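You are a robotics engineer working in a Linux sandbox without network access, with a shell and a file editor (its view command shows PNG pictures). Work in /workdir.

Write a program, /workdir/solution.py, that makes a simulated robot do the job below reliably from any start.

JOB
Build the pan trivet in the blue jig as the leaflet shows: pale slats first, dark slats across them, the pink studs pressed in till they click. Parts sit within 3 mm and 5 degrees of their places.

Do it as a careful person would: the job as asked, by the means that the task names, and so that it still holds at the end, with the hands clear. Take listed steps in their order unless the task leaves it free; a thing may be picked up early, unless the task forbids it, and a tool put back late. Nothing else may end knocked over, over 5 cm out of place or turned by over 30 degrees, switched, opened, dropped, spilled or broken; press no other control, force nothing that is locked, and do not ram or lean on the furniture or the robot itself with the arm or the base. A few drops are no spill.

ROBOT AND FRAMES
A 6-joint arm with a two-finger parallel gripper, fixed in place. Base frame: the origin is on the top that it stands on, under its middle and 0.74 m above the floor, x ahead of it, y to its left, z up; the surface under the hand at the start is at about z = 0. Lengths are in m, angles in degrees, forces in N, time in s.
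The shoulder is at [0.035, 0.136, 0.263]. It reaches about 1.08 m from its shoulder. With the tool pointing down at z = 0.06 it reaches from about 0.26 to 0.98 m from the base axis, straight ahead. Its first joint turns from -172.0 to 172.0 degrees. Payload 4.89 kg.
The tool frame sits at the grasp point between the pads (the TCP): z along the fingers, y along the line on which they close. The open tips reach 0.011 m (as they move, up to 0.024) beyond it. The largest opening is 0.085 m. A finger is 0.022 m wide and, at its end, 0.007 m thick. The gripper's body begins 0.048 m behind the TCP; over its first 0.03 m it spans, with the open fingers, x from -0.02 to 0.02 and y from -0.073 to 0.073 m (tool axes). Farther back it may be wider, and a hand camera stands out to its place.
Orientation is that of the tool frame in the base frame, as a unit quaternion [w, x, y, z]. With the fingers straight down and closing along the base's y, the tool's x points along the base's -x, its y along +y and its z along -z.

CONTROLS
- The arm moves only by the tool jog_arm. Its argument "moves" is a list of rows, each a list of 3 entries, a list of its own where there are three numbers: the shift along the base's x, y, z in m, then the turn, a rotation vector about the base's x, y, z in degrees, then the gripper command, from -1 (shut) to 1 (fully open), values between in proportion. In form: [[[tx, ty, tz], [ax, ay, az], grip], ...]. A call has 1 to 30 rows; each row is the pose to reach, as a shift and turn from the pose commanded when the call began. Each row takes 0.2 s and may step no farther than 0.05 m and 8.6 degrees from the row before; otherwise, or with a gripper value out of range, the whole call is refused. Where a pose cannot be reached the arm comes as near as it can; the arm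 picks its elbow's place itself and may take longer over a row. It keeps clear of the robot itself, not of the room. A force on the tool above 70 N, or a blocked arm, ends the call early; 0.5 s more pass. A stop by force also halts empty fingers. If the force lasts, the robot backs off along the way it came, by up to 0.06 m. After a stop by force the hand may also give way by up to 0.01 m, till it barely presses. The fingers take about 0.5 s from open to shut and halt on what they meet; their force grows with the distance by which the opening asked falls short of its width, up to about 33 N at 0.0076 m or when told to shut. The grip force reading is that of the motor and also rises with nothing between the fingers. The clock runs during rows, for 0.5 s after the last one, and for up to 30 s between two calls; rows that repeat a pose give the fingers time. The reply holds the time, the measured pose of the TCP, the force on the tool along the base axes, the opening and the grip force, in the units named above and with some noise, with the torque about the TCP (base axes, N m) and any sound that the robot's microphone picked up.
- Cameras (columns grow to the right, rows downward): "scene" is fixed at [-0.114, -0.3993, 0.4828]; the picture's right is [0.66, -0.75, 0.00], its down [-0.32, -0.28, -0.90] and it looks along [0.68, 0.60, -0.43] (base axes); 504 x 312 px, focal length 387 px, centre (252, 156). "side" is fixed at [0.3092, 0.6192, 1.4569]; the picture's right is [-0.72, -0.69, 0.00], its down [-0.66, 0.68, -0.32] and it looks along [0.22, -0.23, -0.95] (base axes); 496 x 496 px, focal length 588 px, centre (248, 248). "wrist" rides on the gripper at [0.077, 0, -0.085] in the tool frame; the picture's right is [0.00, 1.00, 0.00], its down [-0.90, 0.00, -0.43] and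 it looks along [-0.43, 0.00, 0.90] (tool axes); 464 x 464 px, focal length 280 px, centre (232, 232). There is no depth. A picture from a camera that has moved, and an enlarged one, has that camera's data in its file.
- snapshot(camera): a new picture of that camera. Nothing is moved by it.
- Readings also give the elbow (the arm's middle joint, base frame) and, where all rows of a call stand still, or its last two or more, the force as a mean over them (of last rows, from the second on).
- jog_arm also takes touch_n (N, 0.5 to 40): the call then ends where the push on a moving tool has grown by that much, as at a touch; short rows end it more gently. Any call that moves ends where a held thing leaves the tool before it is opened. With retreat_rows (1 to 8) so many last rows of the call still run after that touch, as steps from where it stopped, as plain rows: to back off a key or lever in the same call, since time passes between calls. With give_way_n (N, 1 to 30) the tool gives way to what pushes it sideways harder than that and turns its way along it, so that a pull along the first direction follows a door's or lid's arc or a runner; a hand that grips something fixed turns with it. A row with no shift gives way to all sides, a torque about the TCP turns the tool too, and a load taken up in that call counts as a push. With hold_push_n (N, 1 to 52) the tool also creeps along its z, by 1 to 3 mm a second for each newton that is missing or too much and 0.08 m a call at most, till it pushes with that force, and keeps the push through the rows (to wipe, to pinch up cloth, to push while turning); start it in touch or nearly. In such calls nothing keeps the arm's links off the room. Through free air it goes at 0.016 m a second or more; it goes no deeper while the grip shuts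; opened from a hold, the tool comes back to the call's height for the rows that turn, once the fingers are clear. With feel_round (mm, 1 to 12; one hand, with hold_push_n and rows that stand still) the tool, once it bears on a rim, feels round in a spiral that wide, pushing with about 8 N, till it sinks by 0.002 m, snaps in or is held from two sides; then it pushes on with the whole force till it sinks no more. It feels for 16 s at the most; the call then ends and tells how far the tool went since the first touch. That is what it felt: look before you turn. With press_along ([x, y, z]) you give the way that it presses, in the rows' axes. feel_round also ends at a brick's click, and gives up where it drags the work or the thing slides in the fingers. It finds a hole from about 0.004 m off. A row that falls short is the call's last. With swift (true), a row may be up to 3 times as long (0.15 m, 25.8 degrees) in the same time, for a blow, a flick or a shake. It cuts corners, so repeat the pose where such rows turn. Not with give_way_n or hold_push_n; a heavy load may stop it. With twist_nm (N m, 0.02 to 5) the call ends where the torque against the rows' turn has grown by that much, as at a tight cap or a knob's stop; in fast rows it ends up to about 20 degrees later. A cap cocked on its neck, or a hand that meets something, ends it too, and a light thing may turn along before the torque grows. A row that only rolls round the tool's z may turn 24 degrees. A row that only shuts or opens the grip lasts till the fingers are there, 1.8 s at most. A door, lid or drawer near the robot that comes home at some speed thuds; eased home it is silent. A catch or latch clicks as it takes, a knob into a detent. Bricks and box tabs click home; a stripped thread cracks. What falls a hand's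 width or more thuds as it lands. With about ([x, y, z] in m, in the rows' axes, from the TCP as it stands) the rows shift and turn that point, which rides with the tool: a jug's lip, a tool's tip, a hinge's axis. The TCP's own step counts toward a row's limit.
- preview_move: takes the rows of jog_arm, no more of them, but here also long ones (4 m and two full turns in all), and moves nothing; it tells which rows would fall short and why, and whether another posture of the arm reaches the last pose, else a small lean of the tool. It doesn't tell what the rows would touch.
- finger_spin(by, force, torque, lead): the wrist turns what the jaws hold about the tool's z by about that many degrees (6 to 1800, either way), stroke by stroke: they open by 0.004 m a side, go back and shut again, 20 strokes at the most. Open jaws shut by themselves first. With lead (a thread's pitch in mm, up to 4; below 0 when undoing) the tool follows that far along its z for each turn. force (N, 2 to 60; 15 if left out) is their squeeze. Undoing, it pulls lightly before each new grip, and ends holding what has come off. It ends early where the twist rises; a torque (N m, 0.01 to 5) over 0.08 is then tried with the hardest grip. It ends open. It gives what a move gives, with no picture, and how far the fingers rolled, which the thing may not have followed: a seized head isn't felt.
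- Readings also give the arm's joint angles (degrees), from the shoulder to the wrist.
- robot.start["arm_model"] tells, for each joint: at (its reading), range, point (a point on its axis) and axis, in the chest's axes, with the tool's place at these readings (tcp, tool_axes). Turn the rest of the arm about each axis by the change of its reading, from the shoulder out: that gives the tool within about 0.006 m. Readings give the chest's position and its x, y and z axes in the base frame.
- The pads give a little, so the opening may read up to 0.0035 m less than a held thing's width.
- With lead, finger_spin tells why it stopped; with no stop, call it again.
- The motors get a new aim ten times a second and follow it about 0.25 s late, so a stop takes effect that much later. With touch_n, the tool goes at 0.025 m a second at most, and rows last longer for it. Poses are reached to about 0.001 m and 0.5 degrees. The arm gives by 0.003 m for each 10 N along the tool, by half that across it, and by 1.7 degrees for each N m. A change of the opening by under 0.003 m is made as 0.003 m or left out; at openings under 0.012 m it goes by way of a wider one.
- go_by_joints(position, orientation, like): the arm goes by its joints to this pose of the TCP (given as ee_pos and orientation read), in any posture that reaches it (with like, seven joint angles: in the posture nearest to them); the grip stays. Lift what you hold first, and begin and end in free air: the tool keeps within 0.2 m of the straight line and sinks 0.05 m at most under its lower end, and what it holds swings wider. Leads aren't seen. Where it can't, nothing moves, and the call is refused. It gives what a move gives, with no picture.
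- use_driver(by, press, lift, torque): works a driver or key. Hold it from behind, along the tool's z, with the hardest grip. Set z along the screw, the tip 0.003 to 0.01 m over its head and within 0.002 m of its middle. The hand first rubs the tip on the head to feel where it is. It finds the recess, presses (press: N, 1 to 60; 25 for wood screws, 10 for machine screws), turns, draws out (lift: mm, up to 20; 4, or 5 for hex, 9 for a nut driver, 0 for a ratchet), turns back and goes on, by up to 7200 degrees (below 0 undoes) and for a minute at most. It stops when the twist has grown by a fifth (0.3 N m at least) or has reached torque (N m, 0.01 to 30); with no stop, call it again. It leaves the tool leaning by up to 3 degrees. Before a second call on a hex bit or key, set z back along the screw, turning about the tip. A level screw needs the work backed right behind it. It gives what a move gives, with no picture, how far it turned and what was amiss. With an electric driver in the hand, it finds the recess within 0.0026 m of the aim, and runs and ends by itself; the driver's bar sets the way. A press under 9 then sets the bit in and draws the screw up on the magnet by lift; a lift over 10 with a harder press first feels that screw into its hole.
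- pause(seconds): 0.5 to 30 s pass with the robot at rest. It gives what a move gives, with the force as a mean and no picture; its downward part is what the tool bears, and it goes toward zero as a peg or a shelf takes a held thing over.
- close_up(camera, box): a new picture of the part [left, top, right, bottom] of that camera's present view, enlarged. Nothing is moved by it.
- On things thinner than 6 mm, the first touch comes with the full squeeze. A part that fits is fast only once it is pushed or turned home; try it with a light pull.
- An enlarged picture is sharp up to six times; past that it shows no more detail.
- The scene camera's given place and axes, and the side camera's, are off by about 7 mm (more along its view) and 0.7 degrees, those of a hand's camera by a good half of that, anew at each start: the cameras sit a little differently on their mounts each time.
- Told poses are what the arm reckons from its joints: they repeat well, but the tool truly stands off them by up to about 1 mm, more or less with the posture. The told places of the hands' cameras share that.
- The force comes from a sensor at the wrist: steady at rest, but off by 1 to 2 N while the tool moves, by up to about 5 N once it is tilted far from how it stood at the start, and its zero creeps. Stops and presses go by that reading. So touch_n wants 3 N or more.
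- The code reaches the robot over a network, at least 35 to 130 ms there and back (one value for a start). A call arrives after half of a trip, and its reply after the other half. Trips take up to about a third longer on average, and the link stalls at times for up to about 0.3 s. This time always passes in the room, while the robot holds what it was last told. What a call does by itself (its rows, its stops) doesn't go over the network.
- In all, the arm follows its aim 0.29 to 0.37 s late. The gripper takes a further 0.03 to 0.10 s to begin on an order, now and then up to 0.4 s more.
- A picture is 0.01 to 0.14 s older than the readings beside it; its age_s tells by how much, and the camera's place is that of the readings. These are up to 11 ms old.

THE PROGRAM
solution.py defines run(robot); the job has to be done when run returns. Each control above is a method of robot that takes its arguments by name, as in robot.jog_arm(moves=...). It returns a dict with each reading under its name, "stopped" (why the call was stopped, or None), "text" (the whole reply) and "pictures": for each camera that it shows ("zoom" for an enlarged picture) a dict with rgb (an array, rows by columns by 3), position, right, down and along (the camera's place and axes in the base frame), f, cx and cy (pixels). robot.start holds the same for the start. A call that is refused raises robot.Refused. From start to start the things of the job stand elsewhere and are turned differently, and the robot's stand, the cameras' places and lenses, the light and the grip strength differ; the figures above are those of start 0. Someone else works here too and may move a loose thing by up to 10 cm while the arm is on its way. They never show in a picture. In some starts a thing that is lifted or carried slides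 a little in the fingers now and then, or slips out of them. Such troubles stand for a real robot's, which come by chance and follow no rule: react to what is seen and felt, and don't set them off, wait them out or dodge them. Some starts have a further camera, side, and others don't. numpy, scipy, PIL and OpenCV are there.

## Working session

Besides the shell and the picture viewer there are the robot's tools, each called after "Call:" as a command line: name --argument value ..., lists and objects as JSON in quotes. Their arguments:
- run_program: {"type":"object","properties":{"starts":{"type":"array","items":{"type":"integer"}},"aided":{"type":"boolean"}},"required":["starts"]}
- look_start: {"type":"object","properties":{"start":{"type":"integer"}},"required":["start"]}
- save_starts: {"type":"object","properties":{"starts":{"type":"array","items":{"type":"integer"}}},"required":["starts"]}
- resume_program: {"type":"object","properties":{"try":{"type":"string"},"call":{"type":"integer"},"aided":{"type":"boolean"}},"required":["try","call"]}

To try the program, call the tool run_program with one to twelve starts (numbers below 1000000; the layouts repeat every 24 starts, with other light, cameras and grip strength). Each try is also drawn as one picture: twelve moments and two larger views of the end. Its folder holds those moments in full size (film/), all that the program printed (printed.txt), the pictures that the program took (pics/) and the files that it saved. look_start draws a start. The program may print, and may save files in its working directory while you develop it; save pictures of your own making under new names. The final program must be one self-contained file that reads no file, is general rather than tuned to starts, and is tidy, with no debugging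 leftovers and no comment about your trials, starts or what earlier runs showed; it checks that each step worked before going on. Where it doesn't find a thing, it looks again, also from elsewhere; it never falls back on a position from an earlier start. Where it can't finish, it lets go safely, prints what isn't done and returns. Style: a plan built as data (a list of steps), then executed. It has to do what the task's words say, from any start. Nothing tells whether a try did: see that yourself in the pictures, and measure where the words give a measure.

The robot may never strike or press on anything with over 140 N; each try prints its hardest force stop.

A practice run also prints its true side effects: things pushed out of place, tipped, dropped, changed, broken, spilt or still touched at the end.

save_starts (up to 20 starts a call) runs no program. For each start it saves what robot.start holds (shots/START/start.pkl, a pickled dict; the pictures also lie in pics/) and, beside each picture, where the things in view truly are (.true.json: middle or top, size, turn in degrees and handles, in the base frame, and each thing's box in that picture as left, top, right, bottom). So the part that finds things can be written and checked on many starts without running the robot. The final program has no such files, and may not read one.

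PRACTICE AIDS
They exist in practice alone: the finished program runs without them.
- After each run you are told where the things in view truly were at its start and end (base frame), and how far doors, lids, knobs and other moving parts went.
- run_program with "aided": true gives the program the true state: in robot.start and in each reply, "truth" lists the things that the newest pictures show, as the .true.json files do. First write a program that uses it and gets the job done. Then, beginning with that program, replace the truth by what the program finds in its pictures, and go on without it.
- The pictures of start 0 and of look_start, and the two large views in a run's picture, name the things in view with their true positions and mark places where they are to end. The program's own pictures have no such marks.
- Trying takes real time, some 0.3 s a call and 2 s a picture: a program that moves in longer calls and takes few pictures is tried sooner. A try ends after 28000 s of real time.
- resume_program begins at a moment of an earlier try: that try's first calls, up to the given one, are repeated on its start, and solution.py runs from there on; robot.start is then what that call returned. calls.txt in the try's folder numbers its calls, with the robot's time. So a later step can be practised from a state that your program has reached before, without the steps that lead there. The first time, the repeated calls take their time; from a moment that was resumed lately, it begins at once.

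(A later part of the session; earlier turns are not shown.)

```bash
cd /workdir && cat dev/src/d_vision.py
```

```text
# ---------------------------------------------------------------- seeing

CAMERA = shift(77, 0, -85) @ turn("y", -25.5) @ turn("z", 90)
BLUENESS = np.array([[-1.0], [0.0], [1.0]])

# How far a part may be from where it is thought to be: along and about three axes (mm, degrees).
RESTING, IN_HAND, ANYHOW = (9, 9, 0.3, 0.4, 0.4, 6), (7, 0.5, 5, 0.7, 5, 0.5), (9, 9, 9, 9, 9, 9)


@dataclass
class Eye:
    """What is known of the wrist camera: its place on the tool, and the table's tint in it."""
    mount: np.ndarray = field(default_factory=CAMERA.copy)
    tint: np.ndarray = field(default_factory=lambda: np.zeros(2))


class View:
    """A picture of the wrist camera with the tool pose that it was taken from."""

    def __init__(self, eye, picture, position, opening):
        self.eye = eye
        u, _, v = np.linalg.svd(np.array([picture["right"], picture["down"], picture["along"]]).T)
        self.tool = frame(u @ v @ CAMERA[:3, :3].T, position)
        self.focal = picture["f"]
        self.centre = np.array([picture["cx"], picture["cy"]]) - 0.5
        self.image = cv2.GaussianBlur(picture["rgb"].astype(np.float32), (0, 0), 0.6)
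        self.size = np.array(self.image.shape[1::-1])
        smooth = cv2.GaussianBlur(self.image, (0, 0), 0.7)
        shade = np.array([13, 38], np.float32) / (np.maximum(smooth[..., 1:2], 45) + 30)
        self.chroma = -np.diff(np.log(smooth + 6), axis=2) - shade
        self.hand = hand_boxes(opening).at(self.tool)
        self.clear = 1 - self.covered(self.hand)

    def screen(self, tall):
        """For a look at the table: marks as clear the pixels that neither the robot nor these boxes cover."""
        links = solve_arm(self.tool[None])[2]
        self.clear = 1 - self.covered(self.hand + Boxes(links.frames[0, :1], links.halves[:1]) + tall)
        return self

    @property
    def camera(self):
        return self.tool @ self.eye.mount

    def project(self, points, camera=None):
        camera = self.camera if camera is None else camera
        local = (points - camera[:3, 3]) @ camera[:3, :3]
        return local[..., :2] / np.maximum(local[..., 2:], MM) * self.focal + self.centre

    def on_plane(self, pixels, height):
        rays = np.insert((pixels - self.centre) / self.focal, 2, 1, axis=-1) @ self.camera[:3, :3].T
        return self.camera[:3, 3] + rays * (height - self.camera[2, 3]) / rays[..., 2:]

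    def covered(self, boxes):
        """The mask of the pixels that these boxes cover."""
        mask = np.zeros(self.size[::-1], np.float32)
        t = np.linspace(0, 1, 12)[:, None, None, None]
        for corners in boxes.corners():
            points = (corners[:, None] * t + corners * (1 - t)).reshape(-1, 3)
            points = points[(points - self.camera[:3, 3]) @ self.camera[:3, 2] > 0.02]
            if len(points):
                cv2.fillConvexPoly(mask, cv2.convexHull(np.round(self.project(points)).astype(np.int32)), 1)
        return mask

    def mask(self, colour):
        """Where the picture shows this colour. The tints are taken against the table's in like shade."""
        red, yellow = np.moveaxis(self.chroma - self.eye.tint, 2, 0)
        r, g, b = np.moveaxis(self.image, 2, 0)
        pink = (red > 0.4) & (red - yellow > 0.95) & (r > 14)
        wood = ((red > 0.08) & (yellow > -0.25) & (r > 22)) | ((r > 250) & (yellow > 0.07))
        pale = yellow > 0.5 * red
        return {"pink": pink, "wood": wood, "pale": wood & pale, "dark": wood & ~pale,
                "blue": (red < -0.18) & (red + yellow < -0.5) & (b > 30),
                "paper": (np.abs(red + 0.02) < 0.09) & (yellow < -0.06) & (g > 60),
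                }[colour].astype(np.float32)

    def evidence(self, colour, others):
        """Where a part of this colour may show, and where that can be told beside the other parts.

        Light thrown back blurs the line between pale and dark, so it is drawn only over a known slat."""
        def over(*colours):
            return self.covered(boxes_of(part for part in others if part.colour in colours).grown(1.5))

        if colour in ("pale", "dark"):
            unlike = "dark" if colour == "pale" else "pale"
            return self.mask("wood") * (1 - over(unlike) * self.mask(unlike)), self.clear * (1 - over(colour))
        return self.mask(colour), self.clear * (1 - over(colour))


def sample(image, pixels):
    """The image's values at these places; 0 outside it."""
    pixels = np.clip(pixels, -9, 9999).astype(np.float32)
    flat = pixels.reshape(-1, pixels.shape[-2], 2)
    return cv2.remap(image, flat, None, cv2.INTER_LINEAR).reshape(pixels.shape[:-1] + image.shape[2:])


def table_tint(views):
    """The commonest tint of the pixels that are bright but not burnt out."""
    return np.median(np.concatenate([v.chroma[(v.clear > 0) & (v.image[..., 1] > 100) & (v.image.max(2) < 248)]
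                                     for v in views]), axis=0)


@dataclass
class Chart:
    """A map of a level plane, reaching so many millimetres to either side of the origin's frame."""
    origin: np.ndarray
    reach: tuple
    cell: float
    height: float

    def draw(self, views, colour, others):
        """For each cell, whether all the views that see it show the colour there; in between if none sees it."""
        x, y = np.meshgrid(*[np.arange(-r, r + 1, self.cell) for r in self.reach])
        points = place(self.origin, np.stack([x, y, 0 * x + self.height], -1) * MM)
        votes = []
        for view in views:
            (mask, clear), pixels = view.evidence(colour, others), view.project(points)
            votes.append(np.where(sample(clear, pixels) > 0.99, sample(mask, pixels), 2))
        least = np.min(votes, axis=0)
        return np.where(least < 2, least, 0.3).astype(np.float32)

    def pose(self, column, row, degrees=0.0):
        return self.origin @ shift(column * self.cell - self.reach[0], row * self.cell - self.reach[1]) @ turn("z", degrees)

    def rectangles(self, views, colour, sizes, least, others=()):
        """Rectangles of this colour and these sizes that stand out, as (size, pose, score), best first."""
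        values, found = self.draw(views, colour, others), []
        for size in sizes:
            half_x, half_y = size[0] / 2, size[1] / 2
            span = int((np.hypot(half_x, half_y) + 16) / self.cell)
            x, y = np.mgrid[-span:span + 1, -span:span + 1][::-1] * self.cell
            angles, scores = np.arange(0, 180, 2.5), []
            for a in np.radians(angles):
                u, v = np.abs(x * np.cos(a) + y * np.sin(a)) - half_x, np.abs(y * np.cos(a) - x * np.sin(a)) - half_y
                inside, ends, sides = (u < 0) & (v < 0), (u > 3) & (u < 12) & (v < 0), (u < 0) & (v > 3) & (v < 10)
                kernel = inside / inside.sum() - 0.5 * ends / ends.sum() - 0.5 * sides / sides.sum()
                scores.append(cv2.filter2D(values, -1, kernel.astype(np.float32), borderType=cv2.BORDER_CONSTANT))
            best, which = np.max(scores, axis=0), np.argmax(scores, axis=0)
            for row, column in np.argwhere((best > least) & (best == cv2.dilate(best, np.ones((5, 5))))):
                found.append((size, self.pose(column, row, angles[which[row, column]]), best[row, column]))
        chosen = []
        for size, pose, score in sorted(found, key=lambda item: -item[2]):
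            if all(block(size).at(pose[None]).gap(block(s).at(p)) > -6 * MM for s, p, _ in chosen):
                chosen.append((size, pose, score))
        return chosen


def find_edges(view, points, directions, outward, reach, evidence, channels=np.eye(3)):
    """Looks across each predicted edge point for the border of the colour that the evidence shows.

    Returns the pixels found, the edges' normals in the picture, which points could be looked at,
    and which of them showed an edge."""
    pixels = view.project(points)
    along = unit(view.project(points + directions * MM) - pixels)
    normals = along[:, ::-1] * [1, -1]
    normals *= np.sign(dot(normals, view.project(points + outward * MM) - pixels))[:, None]
    steps = np.arange(-reach - 2.5, reach + 2.6, 0.5)
    strip = pixels[:, None] + normals[:, None] * steps[:, None]
    profile = sum(sample(view.image, strip + k * along[:, None]) for k in (-1, 0, 1)) @ channels / 3
    slope = length(profile[:, 6:-4] - profile[:, 4:-6])
    belongs, clear = sample(evidence[0], strip), sample(evidence[1], strip) > 0.99
    border = (belongs[:, :-10] - belongs[:, 10:]) * clear[:, :-10] * clear[:, 10:]
    peak = (slope[:, 1:-1] >= slope[:, :-2]) & (slope[:, 1:-1] >= slope[:, 2:])
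    merit = peak * (border[:, 1:-1] > 0.4) * slope[:, 1:-1] / (1 + (steps[6:-6] / reach) ** 2)
    best, rows = merit.argmax(1) + 1, np.arange(len(points))
    a, b, c = (slope[rows, best + k] for k in (-1, 0, 1))
    offsets = steps[best + 5] + 0.25 * (a - c) / np.minimum(a - 2 * b + c, -1e-6)
    middle = len(steps) // 2
    return pixels + normals * offsets[:, None], normals, clear[:, middle - 5:middle + 6].all(1), merit.max(1) > 3


def plate_rim(jig, camera, size):
    """Points on the plate's far upper edges as the camera sees them: (points, directions, outward)."""
    eye = place(inv(jig), camera[:3, 3])
    rows = []
    for axis, side in itertools.product((0, 1), (-1, 1)):
        outward, along = side * np.eye(3)[axis], np.eye(3)[1 - axis]
        if eye @ outward < size[axis] / 2 * MM:
            rows += [((outward + t * along) * (np.array(size) / 2 - PLATE_ROUNDING) + (size[2] - PLATE_ROUNDING) * UP,
                      along, outward) for t in np.linspace(-0.95, 0.95, 50)]
    axes, along, outward = np.array(rows).swapaxes(0, 1)
    normals = unit(np.cross(axes * MM - eye, along))
    normals *= np.sign(dot(normals, outward))[:, None]
    return place(jig, axes * MM + normals * PLATE_ROUNDING * MM), along @ jig[:3, :3].T, normals @ jig[:3, :3].T


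def match_rim(views, pose, size, reach):
    """Finds the edges of a blue plate. Returns the function that gives their misfits for a pose and a mount."""
    matches = []
    for view in views:
        points, directions, outward = plate_rim(pose, view.camera, size)
        pixels, normals, _, found = find_edges(view, points, directions, outward, reach, view.evidence("blue", ()), BLUENESS)
        matches.append((view, place(inv(pose), points[found]), pixels[found], normals[found]))
    return lambda pose, mount: np.concatenate([dot(view.project(place(pose, points), view.tool @ mount) - pixels, normals)
                                               for view, points, pixels, normals in matches])


def calibrate(eye, views, jig):
    """Fits the jig's pose and the camera's mount to the plate's edges; returns the pose and the misfit (px)."""
    spread = np.array([6, 6, 6, 0.7, 0.7, 0.7, 50, 50, 0.3, 0.01, 0.01, 20])
    guess, x = jig, np.zeros(12)
    for reach in (24, 14, 7, 3, 2):
        misfit = match_rim(views, jig, PLATE, reach)
        x = solve(lambda x: misfit(guess @ nudge(x[6:]), CAMERA @ nudge(x[:6])), x, spread, reach / 6, 3.0)
        eye.mount, jig = CAMERA @ nudge(x[:6]), guess @ nudge(x[6:])
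    errors = np.abs(misfit(jig, eye.mount))
    return jig, np.median(errors) if len(errors) > 50 * len(views) else np.inf


def fit_rack(eye, views, pose):
    """Refines a rack's pose on its far upper edges."""
    for reach in (4, 2):
        misfit = match_rim(views, pose, RACK, reach)
        pose = pose @ nudge(solve(lambda x: misfit(pose @ nudge(x), eye.mount), np.zeros(6),
                                  np.array([5, 5, 0.01, 0.01, 0.01, 5]), reach / 3))
    return pose


def solve(misfit, start, spread, tolerance, noise=1.0):
    """Robust least squares in pixels; each unknown is expected within `spread` of zero."""
    def residuals(x):
        errors = misfit(x)
        return np.r_[np.sign(errors) * tolerance * np.sqrt(np.log1p((errors / tolerance) ** 2)), noise * x / spread]
    return least_squares(residuals, start, x_scale=np.minimum(spread, 1.0), xtol=1e-4, ftol=1e-4, max_nfev=40).x


def find_leaflet(views, jig):
    """The frame at the middle of the sheet's lower edge, from where the paper ends; None if it isn't seen."""
    half = SHEET_WIDTH / 2
    lean = turn("x", -SHEET_LEAN)

    def strips(margin):
        x, z = np.linspace(8 - half, half - 8, 20), np.linspace(15, 90, 5)
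        low = np.c_[x, 0 * x, 0 * x + 8] if margin < 0 else np.c_[x, 0 * x - 8, 0 * x]
        sides = np.array([(s * (half + margin), 0, h) for s in (-1, 1) for h in z])
        return np.concatenate([place(lean, low * MM) if margin < 0 else low * MM, place(lean, sides * MM)])

    points = np.concatenate([strips(-8), strips(12)])
    weights = np.repeat([1.0, -1.0], len(points) // 2) * 2 / len(points)
    masks = [view.mask("paper") * view.clear for view in views]
    foot, score = jig @ shift(0, 220), 0
    for x, y, spin in (grid(np.arange(-300, 301, 12), np.arange(-100, 101, 8), np.arange(-12, 13, 3)),
                       grid(np.arange(-12, 13, 3), np.arange(-8, 9, 2), np.arange(-2, 3))):
        feet = foot @ shift(x, y) @ turn("z", spin)
        world = np.einsum("nij,kj->nki", feet[:, :3, :3], points) + feet[:, None, :3, 3]
        pixels = [view.project(world) for view in views]
        seen = sum(sample(view.clear, p) for view, p in zip(views, pixels))
        scores = sum(sample(mask, p) for mask, p in zip(masks, pixels)) / np.maximum(seen, 1) @ weights
        score = scores.max()
        good = scores > score - 0.02
        foot = foot @ shift(x[good].mean(), y[good].mean()) @ turn("z", spin[good].mean())
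    return foot if score > 0.5 else None


def find_slats(views, chart, kinds, others, least):
    """Slats of these kinds that the chart shows beside the other parts, as (score, slat), best first."""
    found = []
    for colour in sorted({colour for colour, _ in kinds}):
        sizes = [(size, SLAT_WIDTH, 9) for size in (LONG, SHORT)]
        for (size, _, _), pose, score in chart.rectangles(views, colour, sizes, least, others):
            pose = pose @ shift(z=chart.height)
            spine = (pose @ shift(np.linspace(-0.45, 0.45, 40) * size))[None, :, :3, 3]
            votes = {c: sum(sample(view.mask(c) * view.clear, view.project(spine)).sum() for view in views)
                     for c in ("pale", "dark")}
            if colour == max(votes, key=votes.get) and (colour, size) in kinds:
                found.append((score, Part(colour, size, pose)))
    return sorted(found, key=lambda item: -item[0])


def pink_patches(view, others, least):
    """The outlines of the pink patches of at least this area that are none of the other parts."""
    mask, clear = view.evidence("pink", others)
    patches = cv2.morphologyEx((mask * (clear + 1 - view.clear)).astype(np.uint8), cv2.MORPH_OPEN, np.ones((3, 3)))
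    contours = cv2.findContours(patches, cv2.RETR_EXTERNAL, cv2.CHAIN_APPROX_NONE)[0]
    return [contour[:, 0].astype(float) for contour in contours if cv2.contourArea(contour) >= least]


def find_studs(views, jig, reach, others):
    """Rough places of loose studs: the points where the lines of sight to pink patches meet."""
    sights = [(view, outline.mean(0)) for view in views for outline in pink_patches(view, others, 12)
              if sample(view.clear, outline[None]).min() > 0.99]
    studs = []
    while sights:
        points = np.array([view.on_plane(pixel, height * MM) for view, pixel in sights for height in (8, 18, 28, 40)])
        eyes = np.array([view.camera[:3, 3] for view, _ in sights])
        misses = length(np.cross(points[:, None] - eyes, unit(points[::4] - eyes)))
        best = (np.maximum(1 - misses / 0.012, 0).sum(1) - 5 * points[:, 2]).argmax()
        if (np.abs(place(inv(jig), points[best])[:2]) < np.array(reach) * MM).all():
            studs.append(Part("pink", 0, frame(np.eye(3), points[best] - MM * UP)))
        sights = [sight for sight, miss in zip(sights, misses[best]) if miss > 0.012]
    return studs


def hidden(points, eye, boxes):
    """Which of the points lie behind one of the boxes as seen from the eye."""
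    start = np.einsum("nji,nj->ni", boxes.frames[:, :3, :3], eye - boxes.frames[:, :3, 3])
    rays = np.einsum("nji,kj->kni", boxes.frames[:, :3, :3], points - eye) + 1e-9
    t = np.stack([(-boxes.halves - start) / rays, (boxes.halves - start) / rays])
    enter, leave = t.min(0).max(-1), t.max(0).min(-1)
    return ((enter < leave) & (enter < 0.99) & (leave > 0)).any(1)


def slat_rim(slat, eye):
    """The slat's outline as seen from a point in its own frame: (points, directions, outward)."""
    points, directions, one, other = slat_edges(slat)
    beyond = 2 * (points + 0.4 * MM * (one + other)) - eye
    rim = (dot(eye - points, one) * dot(eye - points, other) < 0) & ~hidden(beyond, eye, slat_solid(slat))
    return points[rim], directions[rim], (one + other)[rim]


def stud_rim(eye):
    """The stud's outline as seen from a point in its own frame: (points, directions, outward)."""
    axes = np.linalg.svd(eye[None])[2]

    def flat(points):
        local = (points - eye) @ axes.T
        return (local[:, 1:] / local[:, :1] * length(eye) / MM).astype(np.float32)

    hulls = [body[cv2.convexHull(flat(body), returnPoints=False)[:, 0]] for body in stud_outlines()]
    rows = []
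    for hull, other in (hulls, hulls[::-1]):
        runs = np.roll(hull, -1, 0) - hull
        ends = np.cumsum(length(np.diff(flat(np.vstack([hull, hull[:1]])), axis=0)))
        at = np.interp(np.arange(0, ends[-1], 0.7), np.r_[0, ends], np.arange(len(hull) + 1))
        i = at.astype(int) % len(hull)
        points = hull[i] + runs[i] * (at % 1)[:, None]
        shown = [cv2.pointPolygonTest(flat(other), p.tolist(), True) < -0.6 for p in flat(points)]
        rows.append(np.stack([points, unit(runs[i]), unit(points - hull.mean(0))])[:, shown])
    return np.concatenate(rows, axis=1)


def track(views, part, doubt, reaches, others=(), axes=np.eye(3)):
    """Fits a part's pose to its outline, within the doubt along and about the axes, looking for edges
    as far off as each of the reaches (px) in turn. Returns the pose and the share of the outline that fits."""
    pivot = frame(axes, part.pose[:3, 3])
    x, local, covers = np.zeros(6), inv(pivot) @ part.pose, boxes_of(others).grown(-0.5)
    evidence = [view.evidence(part.colour, others) for view in views]
    for reach in reaches:
        pose, matches, looked = pivot @ nudge(x) @ local, [], 0
        for view, shown in zip(views, evidence):
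            eye = place(inv(pose), view.camera[:3, 3])
            rim = np.array(stud_rim(eye) if part.is_stud else slat_rim(part, eye))
            rim = rim[:, ~hidden(place(pose, rim[0]), view.camera[:3, 3], covers)]
            if rim.size:
                pixels, normals, open_, found = find_edges(view, place(pose, rim[0]), *rim[1:] @ pose[:3, :3].T, reach, shown)
                matches.append((view, rim[0, found], pixels[found], normals[found]))
                looked += open_.sum()
        if sum(len(match[1]) for match in matches) < 12:
            return part.pose, 0.0

        def misfit(x):
            pose = pivot @ nudge(x) @ local
            return np.concatenate([dot(view.project(place(pose, points)) - pixels, normals)
                                   for view, points, pixels, normals in matches])

        x = solve(misfit, x, np.array(doubt, float), reach / 3)
    tolerance = max(1.3, 0.3 * MM * views[0].focal / distance(views[0].camera, pose))
    return pivot @ nudge(x) @ local, (np.abs(misfit(x)) < tolerance).sum() / max(looked, 30)


def settle_slat(views, slat, others):
    """Fits a slat as lying on the table. It is sure if it fits well, and better than upside down."""
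    lying = frame(slat.pose[:3, :3], np.r_[slat.pose[:2, 3], SLAT_HEIGHT / 2 * MM])
    pose, share = track(views, slat.at(lying), RESTING, (4, 2, 2), others)
    if share > 0.7 and share > track(views, slat.at(pose @ turn("x", 180.0)), RESTING, (2,), others)[1] + 0.05:
        slat.pose, slat.sure = pose, True


def locate_slat(views, slat, others):
    """The pose of a slat near this one that may lie at any height and on any side, and how well it fits."""
    below = frame(np.eye(3), slat.pose[:3, 3] * [1, 1, 0])
    found = [item for height in SLAT_LEVELS
             for item in find_slats(views, Chart(below, (200, 200), 2, height), [slat.kind], others, 0.35)[:1]]
    best = sorted(found, key=lambda item: -item[0])[:2]
    fits = [track(views, guess.at(guess.pose @ turn("x", roll)), ANYHOW, (12, 6, 3, 2), others)
            for _, guess in best for roll in np.arange(0, 360, 90.0)]
    return max(fits, key=lambda fit: fit[1], default=(slat.pose, 0.0))


def stud_frame(origin, axis, across=UP):
    """A stud's frame with this axis, its x as near to `across` as can be."""
    y = unit(np.cross(axis, across + [1e-4, 0, 0]))
    return frame(np.stack([np.cross(y, axis), y, axis], -1), origin)


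def locate_stud(view, near, others):
    """The pose of the stud that shows nearest to this point, and how well it fits.

    Each trial direction of its axis is compared with the patch by its widths; the best few are refined."""
    outlines = pink_patches(view, others, (4 * MM * view.focal / length(near - view.camera[:3, 3])) ** 2)
    if not outlines:
        return None, 0.0
    outline = min(outlines, key=lambda o: length(o.mean(0) - view.project(near)))
    camera = view.camera[:3, 3]
    ray = view.on_plane(outline.mean(0), camera[2] - 1) - camera
    ray = unit(ray) * length(near - camera)
    a = np.linspace(0, 2 * np.pi, 48, endpoint=False)
    ways = np.stack([np.cos(a), np.sin(a)])
    trials = stud_frame(camera + ray, np.r_[np.c_[ways.T, 0 * a], [UP, -UP]])
    middle = view.project(camera + ray)
    seen, ranked = ((outline - middle) @ ways).max(0), []
    for pose in trials:
        widths = ((view.project(place(pose, stud_outlines().reshape(-1, 3))) - middle) @ ways).max(0)
        terms = np.c_[widths, ways.T]
        scale, du, dv = fitted = np.linalg.lstsq(terms, seen, rcond=None)[0]
        across = view.camera[:3, :2] @ [du, dv] * (ray @ view.camera[:3, 2]) / view.focal
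        ranked.append((np.abs(terms @ fitted - seen).mean(), frame(pose[:3, :3], camera + (ray + across) / scale)))
    ranked.sort(key=lambda item: item[0])
    fits = [track([view], Part("pink", 0, pose), ANYHOW, (8, 4, 3), others) for _, pose in ranked[:2]]
    return max(fits, key=lambda fit: fit[1])


def settle_stud(view, stud, others):
    """Sets a stud level or upright on what it seems to rest on. It is sure if it still fits like that."""
    axis = stud.pose[:3, 2]
    if abs(axis[2]) < 0.7:
        axis, height = unit(axis * [1, 1, 0]), HEAD_RADIUS
    else:
        axis, height = np.sign(axis[2]) * UP, HEAD_HEIGHT * (axis[2] < 0)
    heights = (np.array([0, PLATE[2], LUG_TOP, TRIVET_TOP]) + height) * MM
    origin = view.on_plane(view.project(stud.pose[:3, 3]), heights[np.abs(heights - stud.pose[2, 3]).argmin()])
    pose, share = track([view], stud.at(stud_frame(origin, axis)), RESTING, (8, 4, 3), others)
    stud.sure = share > 0.8
    if stud.sure:
        stud.pose = pose
    stud.pose = stud_frame(stud.pose[:3, 3], stud.pose[:3, 2])
```

```bash
cd /workdir && cat dev/src/e_grasp.py && sed -n 1,300p dev/src/f_job.py
```

```text
# ---------------------------------------------------------------- choosing grasps

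PAD_HALF = 11
FINGERS_BACK = DOWN @ shift(z=-fingertip(0))
WAY_IN, WAY_UP = shift(z=-50), 15 * MM * UP


@dataclass
class Grasps:
    """Tool poses in a part's frame, with a cost for each."""
    poses: np.ndarray
    costs: np.ndarray


@dataclass
class Pick:
    """How to take a part and where to: the tool's pose on it, and that pose in the part's frame once held."""
    tool: np.ndarray
    opening: float
    grasp: np.ndarray
    goal: np.ndarray


def slat_grasps(slat, sides):
    """Grasps on a slat's teeth from these sides (degrees round it). The camera is to be over its near end."""
    depths = (14, 7) if slat.colour == "pale" or len(sides) > 1 else (7, 5)
    spots = [s for s in (-60, -20, 20, 60) if abs(s) < slat.size / 2]
    side, along, pitch, depth = grid(sides, spots, np.arange(-50, 51, 10), depths)
    top = np.where(side % 180, SLAT_WIDTH, SLAT_HEIGHT) / 2
    height = top - depth + PAD_HALF * np.abs(np.sin(np.radians(pitch)))
    grasps = turn("x", side) @ shift(along, 0, height) @ turn("y", pitch) @ FINGERS_BACK
    cameras = grasps @ CAMERA
    end = (inv(cameras) @ shift(-slat.size / 2))[:, :3, 3]
    unseen = (end[:, 1] / end[:, 2] < -0.7) | (end[:, 1] / end[:, 2] > 0)
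    beyond = cameras[:, 0, 3] < -slat.size / 2 * MM
    return Grasps(grasps, np.abs(along) / 25 + np.abs(pitch) / 8 + 3 * (depth < depths[0]) + 8 * unseen + 2 * beyond)


def fitting_grasps(part):
    """The grasps with which a part can be put into its seat.

    A stud is held across its head with its pin left free: a lying one is taken with the tool
    leaning one way, and set in with it leaning the other way."""
    if not part.is_stud:
        return slat_grasps(part, [0])
    lean, flip = grid((30, 37, 45, 52, 60), (0, 180))
    a = np.radians(lean)
    leaning = shift(PAD_HALF * np.cos(a) + 1.2 - HEAD_RADIUS, 0, PAD_HALF * np.sin(a) - 3.5) @ turn("y", lean)
    grasps = np.concatenate([leaning @ turn("z", flip), shift(z=[2.0])]) @ FINGERS_BACK
    return Grasps(grasps, np.r_[1 + np.abs(lean - 45) / 10 + flip / 180, 0])


def carrying_grasps(part):
    """Grasps that hold a part anyhow, to turn it over or to move it to a place with more room."""
    if not part.is_stud:
        return slat_grasps(part, [0, 90, 180, 270])
    spin, lean, slide, depth = grid(np.arange(0, 360, 22.5), np.arange(-45, 46, 15), (-6, 0, 6), (2, 5))
    middle = place(part.pose, np.array([0, 0, 3 * MM]))
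    level = frame(turn("z", heading(part.pose @ turn("z", 90.0)))[:3, :3], middle)
    tools = level @ turn("z", spin) @ turn("y", lean) @ shift(slide, 0, -depth) @ FINGERS_BACK
    awry = np.abs(np.sin(np.radians(2 * spin))) * 4 + np.abs(np.cos(np.radians(spin)))
    return Grasps(inv(part.pose) @ tools, awry + np.abs(lean) / 15 + np.abs(slide) / 6 + (depth < 5))


def stances(part):
    """Poses from which a part may be taken alike, with a cost for each.

    A slat that is gripped with the tool rolled sideways rights itself between the pads."""
    if part.is_stud:
        spin = np.arange(0, 360, 15.0) if abs(part.pose[2, 2]) > 0.9 else np.zeros(1)
        return part.pose @ turn("z", spin), 0 * spin
    spin, roll = grid((0, 180), (0, -8, 8, -15, 15, -22, 22))
    pivot = moved(part.pose, 6 * MM * UP)
    return pivot @ turn("x", roll) @ inv(pivot) @ part.pose @ turn("z", spin), np.abs(roll) / 4


def lean_of(poses):
    return np.degrees(np.arccos(np.clip(-poses[..., 2, 2], -1, 1)))


def crowding(gaps):
    """The cost of passing so near to things."""
    return np.where(gaps < 0.6 * MM, np.inf, 1.5 * np.maximum(4 - gaps / MM, 0))


def effort(start, poses):
    """The cost of the joints' way from one pose to each of the others."""
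    return np.abs(solve_arm(poses)[0] - solve_arm(start[None])[0]).max(-1) / 150


# ---------------------------------------------------------------- the job

TABLE = Boxes.of((-2000, 2000, -2000, 2000, -100, 0))
LOW_AIR = Boxes.of((-2000, 2000, -2000, 2000, -100, SLAT_HEIGHT))

# In the jig's frame, whose y points away from the robot.
WALLS = Boxes.of((-1000, 1000, 420, 600, 0, 1500), (-1000, -820, -500, 500, 0, 1500), (820, 1000, -500, 500, 0, 1500))
WORK_AREA = (680, 360)
SURVEY = [(x, -20, 450) for x in (-420, -210, 0, 210, 420)]
WIDER_SURVEY = [(x, y, 330) for x, y in ((-560, 60), (-330, -200), (0, -240), (330, -200), (560, -60), (420, 170),
                                          (0, 60), (-380, 170))]
CALIBRATION = ((0, -30, 130, 90, 0), (70, -60, 70, 45, 0), (0, 0, 130, 0, 0), (-40, -30, 100, 0, -25),
               (0, -30, 80, 270, 0), (0, 0, 130, 180, 0), (-70, -60, 70, 135, 0), (0, -40, 110, 90, 25))


@dataclass(frozen=True)
class Seat:
    """A part's place in the trivet, in the jig's frame."""
    colour: str
    size: int
    x: int
    y: int

    @property
    def kind(self):
        return self.colour, self.size

    def pose(self, jig):
        if self.colour == "pink":
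            return jig @ shift(self.x, self.y, TRIVET_TOP)
        return jig @ shift(self.x, self.y, TRIVET_TOP - SLAT_HEIGHT / 2) @ turn("z", 90.0 * (self.colour == "dark"))

    def __str__(self):
        name = "stud" if self.colour == "pink" else f"{'long' if self.size == LONG else 'short'} {self.colour} slat"
        return f"{name} at ({self.x}, {self.y})"


def lies_in(part, home, above):
    """Whether a part lies the right way in the seat at this pose, or at most so many millimetres over it."""
    off = inv(home) @ part.pose
    x, y, z = off[:3, 3] / MM
    aligned = off[2, 2] > 0.96 and (part.is_stud or abs(off[1, 0]) < 0.06)
    return aligned and np.hypot(x, y) < 2.5 and -3 < z < above


class Job:
    """What is known of the table, and the things that the robot can do there."""

    def __init__(self, robot, seats):
        self.robot, self.arm, self.eye = robot, Arm(robot), Eye()
        self.lens, self.seats, self.jig = robot.start["pictures"]["wrist"], seats, None
        self.room, self.tall = TABLE, STAND
        self.loose, self.built, self.done = [], {}, set()
        self.held = self.grasp = None
        self.views, self.failed = [], []

    def parts(self, without=None):
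        return [part for part in self.loose + list(self.built.values()) if part is not without]

    def obstacles(self, without=None):
        return self.room + boxes_of(self.parts(without))

    def lacking(self):
        """How many parts of each kind are needed but not known of."""
        return Counter(seat.kind for seat in self.seats) - Counter(part.kind for part in self.parts())

    # ---- moving

    def travel(self, goal):
        """Takes the hand, with what it holds, to a pose by a free way."""
        arm = self.arm
        tool = hand_boxes(arm.width if self.held else max(arm.width, arm.opening))
        if self.held:
            tool = tool + self.held.body().at(inv(self.grasp))
        way = route(arm.pose, goal, tool, self.obstacles() + LOW_AIR, len(self.failed))
        if way is None:
            self.failed.append(goal)
            raise Trouble("there is no free way for the arm")
        legs = [line(a, b, 0.03 if self.held else 0.04) for a, b in zip([arm.pose, *way], way)]
        stopped = arm.follow(np.concatenate(legs))
        self.check_hold()
        if not stopped and distance(arm.pose, goal) > 2 * MM:
            stopped = arm.straight(goal)
        if stopped or distance(arm.pose, goal) > 4 * MM or angle(arm.pose, goal) > 2.5:
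            self.failed.append(goal)
            raise Trouble(stopped or "the arm fell short")

    def check_hold(self):
        if self.held and self.arm.width < 5:
            self.held = None
            raise Trouble("the part slipped out of the fingers")

    def shunned(self, poses):
        """A cost for tool poses like those that went wrong before."""
        return sum(4.0 * ((distance(poses, bad) < 0.07) & (angle(poses, bad) < 12)) for bad in self.failed)

    # ---- looking

    def picture(self, point=None, width=None):
        """A new view from where the hand is; with a point, an enlargement so many millimetres wide round it."""
        if point is None:
            shot = self.robot.snapshot(camera="wrist")["pictures"]["wrist"]
        else:
            lens = self.lens
            x, y, z = place(inv(self.arm.pose @ self.eye.mount), point)
            half = int(np.clip(width * MM / 2 * lens["f"] / z, 40, 200))
            middle = np.array([x, y]) / z * lens["f"] + [lens["cx"], lens["cy"]]
            u, v = np.clip(middle, half, np.array(lens["rgb"].shape[1::-1]) - half).astype(int).tolist()
            shot = self.robot.close_up(camera="wrist", box=[u - half, v - half, u + half, v + half])["pictures"]["zoom"]
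        view = View(self.eye, shot, self.arm.pose[:3, 3], self.arm.width)
        return view if self.held else view.screen(self.tall)

    def go_and_see(self, point, range_, facing=None, way=-UP):
        """Brings the camera so many millimetres from a point, looking as nearly along `way` as it can.

        With `facing`, the picture's upright lies along that heading or against it."""
        spins = np.arange(0, 360, 15.0) if facing is None else facing + np.array([-15, 0, 15, 165, 180, 195])
        spin, roll, pitch, nearer = grid(spins, (-25, -12, 0, 12, 25), np.arange(-50, 31, 10), (1, 0.8))
        axes = turn("z", spin) @ turn("x", roll) @ turn("y", pitch) @ DOWN
        rays = axes[:, :3, :3] @ unit(np.array([-0.18, 0.0, 1.0]))
        eyes = point - rays * (range_ * nearer * MM)[:, None]
        poses = moved(axes, eyes - axes[:, :3, :3] @ CAMERA[:3, 3])
        gaps = clearance(poses, hand_boxes(self.arm.opening), self.obstacles() + LOW_AIR)
        cost = 25 * (1 - rays @ way) + 5 * (1 - nearer) + effort(self.arm.pose, poses) + self.shunned(poses)
        if facing is not None:
            cost += 2 * np.abs(np.sin(np.radians(spin - facing)))
        around = point + np.array([[1, 0, 0], [-1, 0, 0], [0, 1, 0], [0, -1, 0]]) * 0.012
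        for i in sorted(np.nonzero(gaps > 0.018)[0], key=cost.__getitem__):
            if not hidden(around, eyes[i], self.tall).any():
                self.travel(poses[i])
                return True
        return False

    def spot_jig(self, views, chart):
        """Takes the jig to be where the blue plate shows on the chart, if it does."""
        self.eye.tint = table_tint(views)
        for _, pose, _ in chart.rectangles(views, "blue", [PLATE], 0.6)[:1]:
            self.jig = pose if pose[:2, 1] @ (pose[:2, 3] - SHOULDER[:2]) > 0 else pose @ turn("z", 180.0)

    def find_jig(self):
        """Looks round from above till the blue plate shows."""
        arm, start = self.arm, self.robot.start
        views = [View(self.eye, start["pictures"]["wrist"], start["ee_pos"], FULL_OPENING).screen(STAND)]
        bearing = np.degrees(np.arctan2(start["ee_pos"][1], start["ee_pos"][0]))
        arm.rise(max(380 - arm.pose[2, 3] / MM, 0), 0.04)
        for swing in (0, 25, -25, 50, -50):
            arm.straight(turn("z", bearing + swing) @ shift(500, 0, 420) @ turn("y", 15.0) @ DOWN)
            views.append(self.picture())
            self.spot_jig(views, Chart(np.eye(4), (1000, 1000), 5, PLATE[2]))
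            if self.jig is not None:
                self.room = TABLE + (WALLS + Boxes.of((-400, 400, 170, 420, 0, 280))).at(self.jig)
                return
        raise Trouble("the jig is not in sight")

    def overview(self, spots):
        """Pictures from high over these spots (x, y, range) of the jig's frame."""
        self.arm.opening = FULL_OPENING
        ends = [length(place(self.jig, np.array(spot) * MM) - self.arm.pose[:3, 3]) for spot in (spots[0], spots[-1])]
        views = []
        for x, y, range_ in spots if ends[0] < ends[1] else spots[::-1]:
            if self.go_and_see(place(self.jig, np.array([x, y, 0]) * MM), range_, heading(self.jig)):
                views.append(self.picture())
        if not views:
            raise Trouble("the table cannot be seen from above")
        return views

    def map_room(self):
        """Finds what stands fixed on the table, and measures the camera's mount on the jig."""
        views = self.overview(SURVEY)
        self.spot_jig(views, Chart(self.jig, (300, 300), 3, PLATE[2]))
        foot = find_leaflet(views, self.jig)
        if foot is None:
            views += self.overview(WIDER_SURVEY)
            foot = find_leaflet(views, self.jig)
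        leaflet = Boxes.of((-350, 350, 200, 420, 0, 280)).at(self.jig) if foot is None else leaflet_boxes(foot)
        self.tall = STAND + leaflet.grown(3)
        self.room = TABLE + (WALLS + jig_boxes()).at(self.jig) + leaflet.grown(8)
        close = [min(views, key=lambda view: length((view.camera - self.jig)[:2, 3]))]
        for x, y, z, spin, lean in CALIBRATION:
            poses = self.jig @ shift(x, y, z) @ turn("z", spin + np.array([0.0, 15, -15])) @ turn("y", lean) @ DOWN
            for pose in poses[clearance(poses, hand_boxes(FULL_OPENING), self.room + LOW_AIR) > 0.018][:1]:
                self.travel(pose)
                close.append(self.picture())
        jig, misfit = calibrate(self.eye, close, self.jig)
        if misfit > 0.6 or len(close) < 6:
            raise Trouble("the jig's edges do not fit the pictures")
        self.jig, self.views = jig, [view.screen(self.tall) for view in views]
        blue = Chart(jig, WORK_AREA, 3, RACK[2]).rectangles(views, "blue", [PLATE, RACK], 0.65)
        racks = [block(RACK).at(fit_rack(self.eye, views, pose)) for size, pose, _ in blue if size == RACK]
        self.room = sum(racks, TABLE + (WALLS + jig_boxes()).at(jig) + leaflet.grown(8))

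    def list_parts(self, views):
        """Lists the loose parts that these views show: those that still lie as they did, then the others."""
        self.loose = [part for part in self.loose if part.sure and not part.is_stud
                      and track(views, part, np.array(RESTING) / 3, (2,), self.parts(part))[1] > 0.7]
        guesses = []
        for height in SLAT_LEVELS:
            kinds = [kind for kind in self.lacking() if kind[0] != "pink"]
            found = find_slats(views, Chart(self.jig, WORK_AREA, 2, height), kinds, self.parts(), 0.4)
            if height == SLAT_LEVELS[0]:
                likely = [slat for score, slat in found if score > 0.6]
                for slat in likely:
                    settle_slat(views, slat, self.parts() + [other for other in likely if other is not slat])
                self.loose += [slat for slat in likely if slat.sure]
            guesses += [(score, slat) for score, slat in found if not slat.sure]
        for _, slat in sorted(guesses, key=lambda guess: -guess[0]):
            apart = all(length((slat.pose - other.pose)[:2, 3]) > 0.03 for other in self.loose if not other.sure)
            if apart and slat.kind in self.lacking():
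                self.loose.append(slat)
        self.loose += find_studs(views, self.jig, WORK_AREA, self.parts())

    def survey(self):
        """With an empty hand, finds a loose part for each seat that is still empty, looking further if need be."""
        self.empty_hand()
        views, self.views = self.views or self.overview(SURVEY), []
        self.list_parts(views)
        if self.lacking():
            self.list_parts(views + self.overview(WIDER_SURVEY))

    def examine(self, part):
        """Finds how a part lies from close by: a stud from above, a slat from both sides."""
        middle, others = part.pose[:3, 3], self.parts(part)
        if part.is_stud:
            views = [self.picture(middle, 75)] if self.go_and_see(middle, 190) else []
        else:
            self.arm.opening, across = FULL_OPENING, unit(np.cross(UP, part.pose[:3, 0]))
            views = [self.picture() for side in (-0.45, 0.45) if self.go_and_see(middle, 280, way=unit(side * across - UP))]
        if not views:
            raise Trouble("the part cannot be looked at")
        pose, share = locate_stud(views[0], middle, others) if part.is_stud else locate_slat(views, part, others)
        if share < 0.5:
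            raise Trouble("the part is not where it was")
        part.pose, part.sure = pose, True
        if part.is_stud:
            settle_stud(views[0], part, others)

    # ---- taking and putting

    def choose(self, part, grasps, goals, goal_costs, above):
        """The best way to take a part and bring it to one of the goals, or None.

        The hand needs room at the goal from `above` millimetres over it."""
        starts, start_costs = stances(part)
        tools, costs = (starts[:, None] @ grasps.poses).reshape(-1, 4, 4), (start_costs[:, None] + grasps.costs).ravel()
        which = np.tile(np.arange(len(grasps.costs)), len(starts))
        usable = np.nonzero((lean_of(tools) < 66) & (lean_of(goals[:, None] @ grasps.poses).min(0) < 66)[which])[0]
        usable = usable[np.argsort(costs[usable])][:1500]
        if not len(usable):
            return None
        tools, costs, which = tools[usable], costs[usable], which[usable]
        around, others = self.obstacles(), self.obstacles(without=part)
        openings, taking = (30, 23), []
        for opening in openings:
            hand = hand_boxes(opening)
            gaps = np.where(hand.at(tools).gap(part.boxes()) > 2 * MM, clearance(tools, hand, others), -1)
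            for poses in (tools @ shift(z=-15), tools @ WAY_IN, moved(tools, WAY_UP)):
                good = np.nonzero(gaps > 0)[0]
                gaps[good] = np.minimum(gaps[good], clearance(poses[good], hand, around) + MM)
            taking.append(crowding(gaps) + (openings[0] - opening) / 5)
        costs = costs + np.min(taking, axis=0) + effort(self.arm.pose, tools) + self.shunned(tools)
        best, least = None, np.inf
        for i in np.argsort(costs)[:60]:
            if costs[i] < least:
                grasp = grasps.poses[which[i]]
                putting = self.cost_at(goals @ grasp, others, above) + goal_costs + effort(tools[i], goals @ grasp)
                if costs[i] + putting.min() < least:
                    least = costs[i] + putting.min()
                    best = Pick(tools[i], openings[np.argmin([t[i] for t in taking])], grasp, goals[putting.argmin()])
        return best

    def cost_at(self, tools, obstacles, above):
        """The cost of letting go with the tool at these poses."""
        stages = (moved(tools, above * MM * UP), moved(tools, 0.04 * UP), moved(tools, above * MM * UP) @ WAY_IN)
        return crowding(np.min([clearance(poses, hand_boxes(25), obstacles) for poses in stages], axis=0)) + self.shunned(tools)

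    def take(self, part, grasps, goals, goal_costs, above):
        """Grips a part so that it can go to one of the goals, and returns that goal; None if there is no way.

        The grasp is chosen again after a last look from the way in."""
        arm = self.arm
        for looks in range(4):
            pick = self.choose(part, grasps(part), goals, goal_costs, above)
            if pick is None:
                return None
            arm.opening = pick.opening
            if looks and distance(arm.pose, pick.tool @ WAY_IN) < 0.015 and angle(arm.pose, pick.tool) < 12:
                break
            self.travel(pick.tool @ WAY_IN)
            view = self.picture(part.pose[:3, 3], 60) if part.is_stud else self.picture()
            pose, share = track([view], part, RESTING if part.sure else ANYHOW, (14, 7, 3, 2), self.parts(part))
            if share < 0.55:
                part.sure = False
                raise Trouble("the part is not where it was")
            part.pose = pose
        else:
            raise Trouble("the part does not stay where it is seen")
        if not arm.straight(pick.tool @ shift(z=-35)):
            arm.straight(pick.tool, 0.004, touch_n=5)
```

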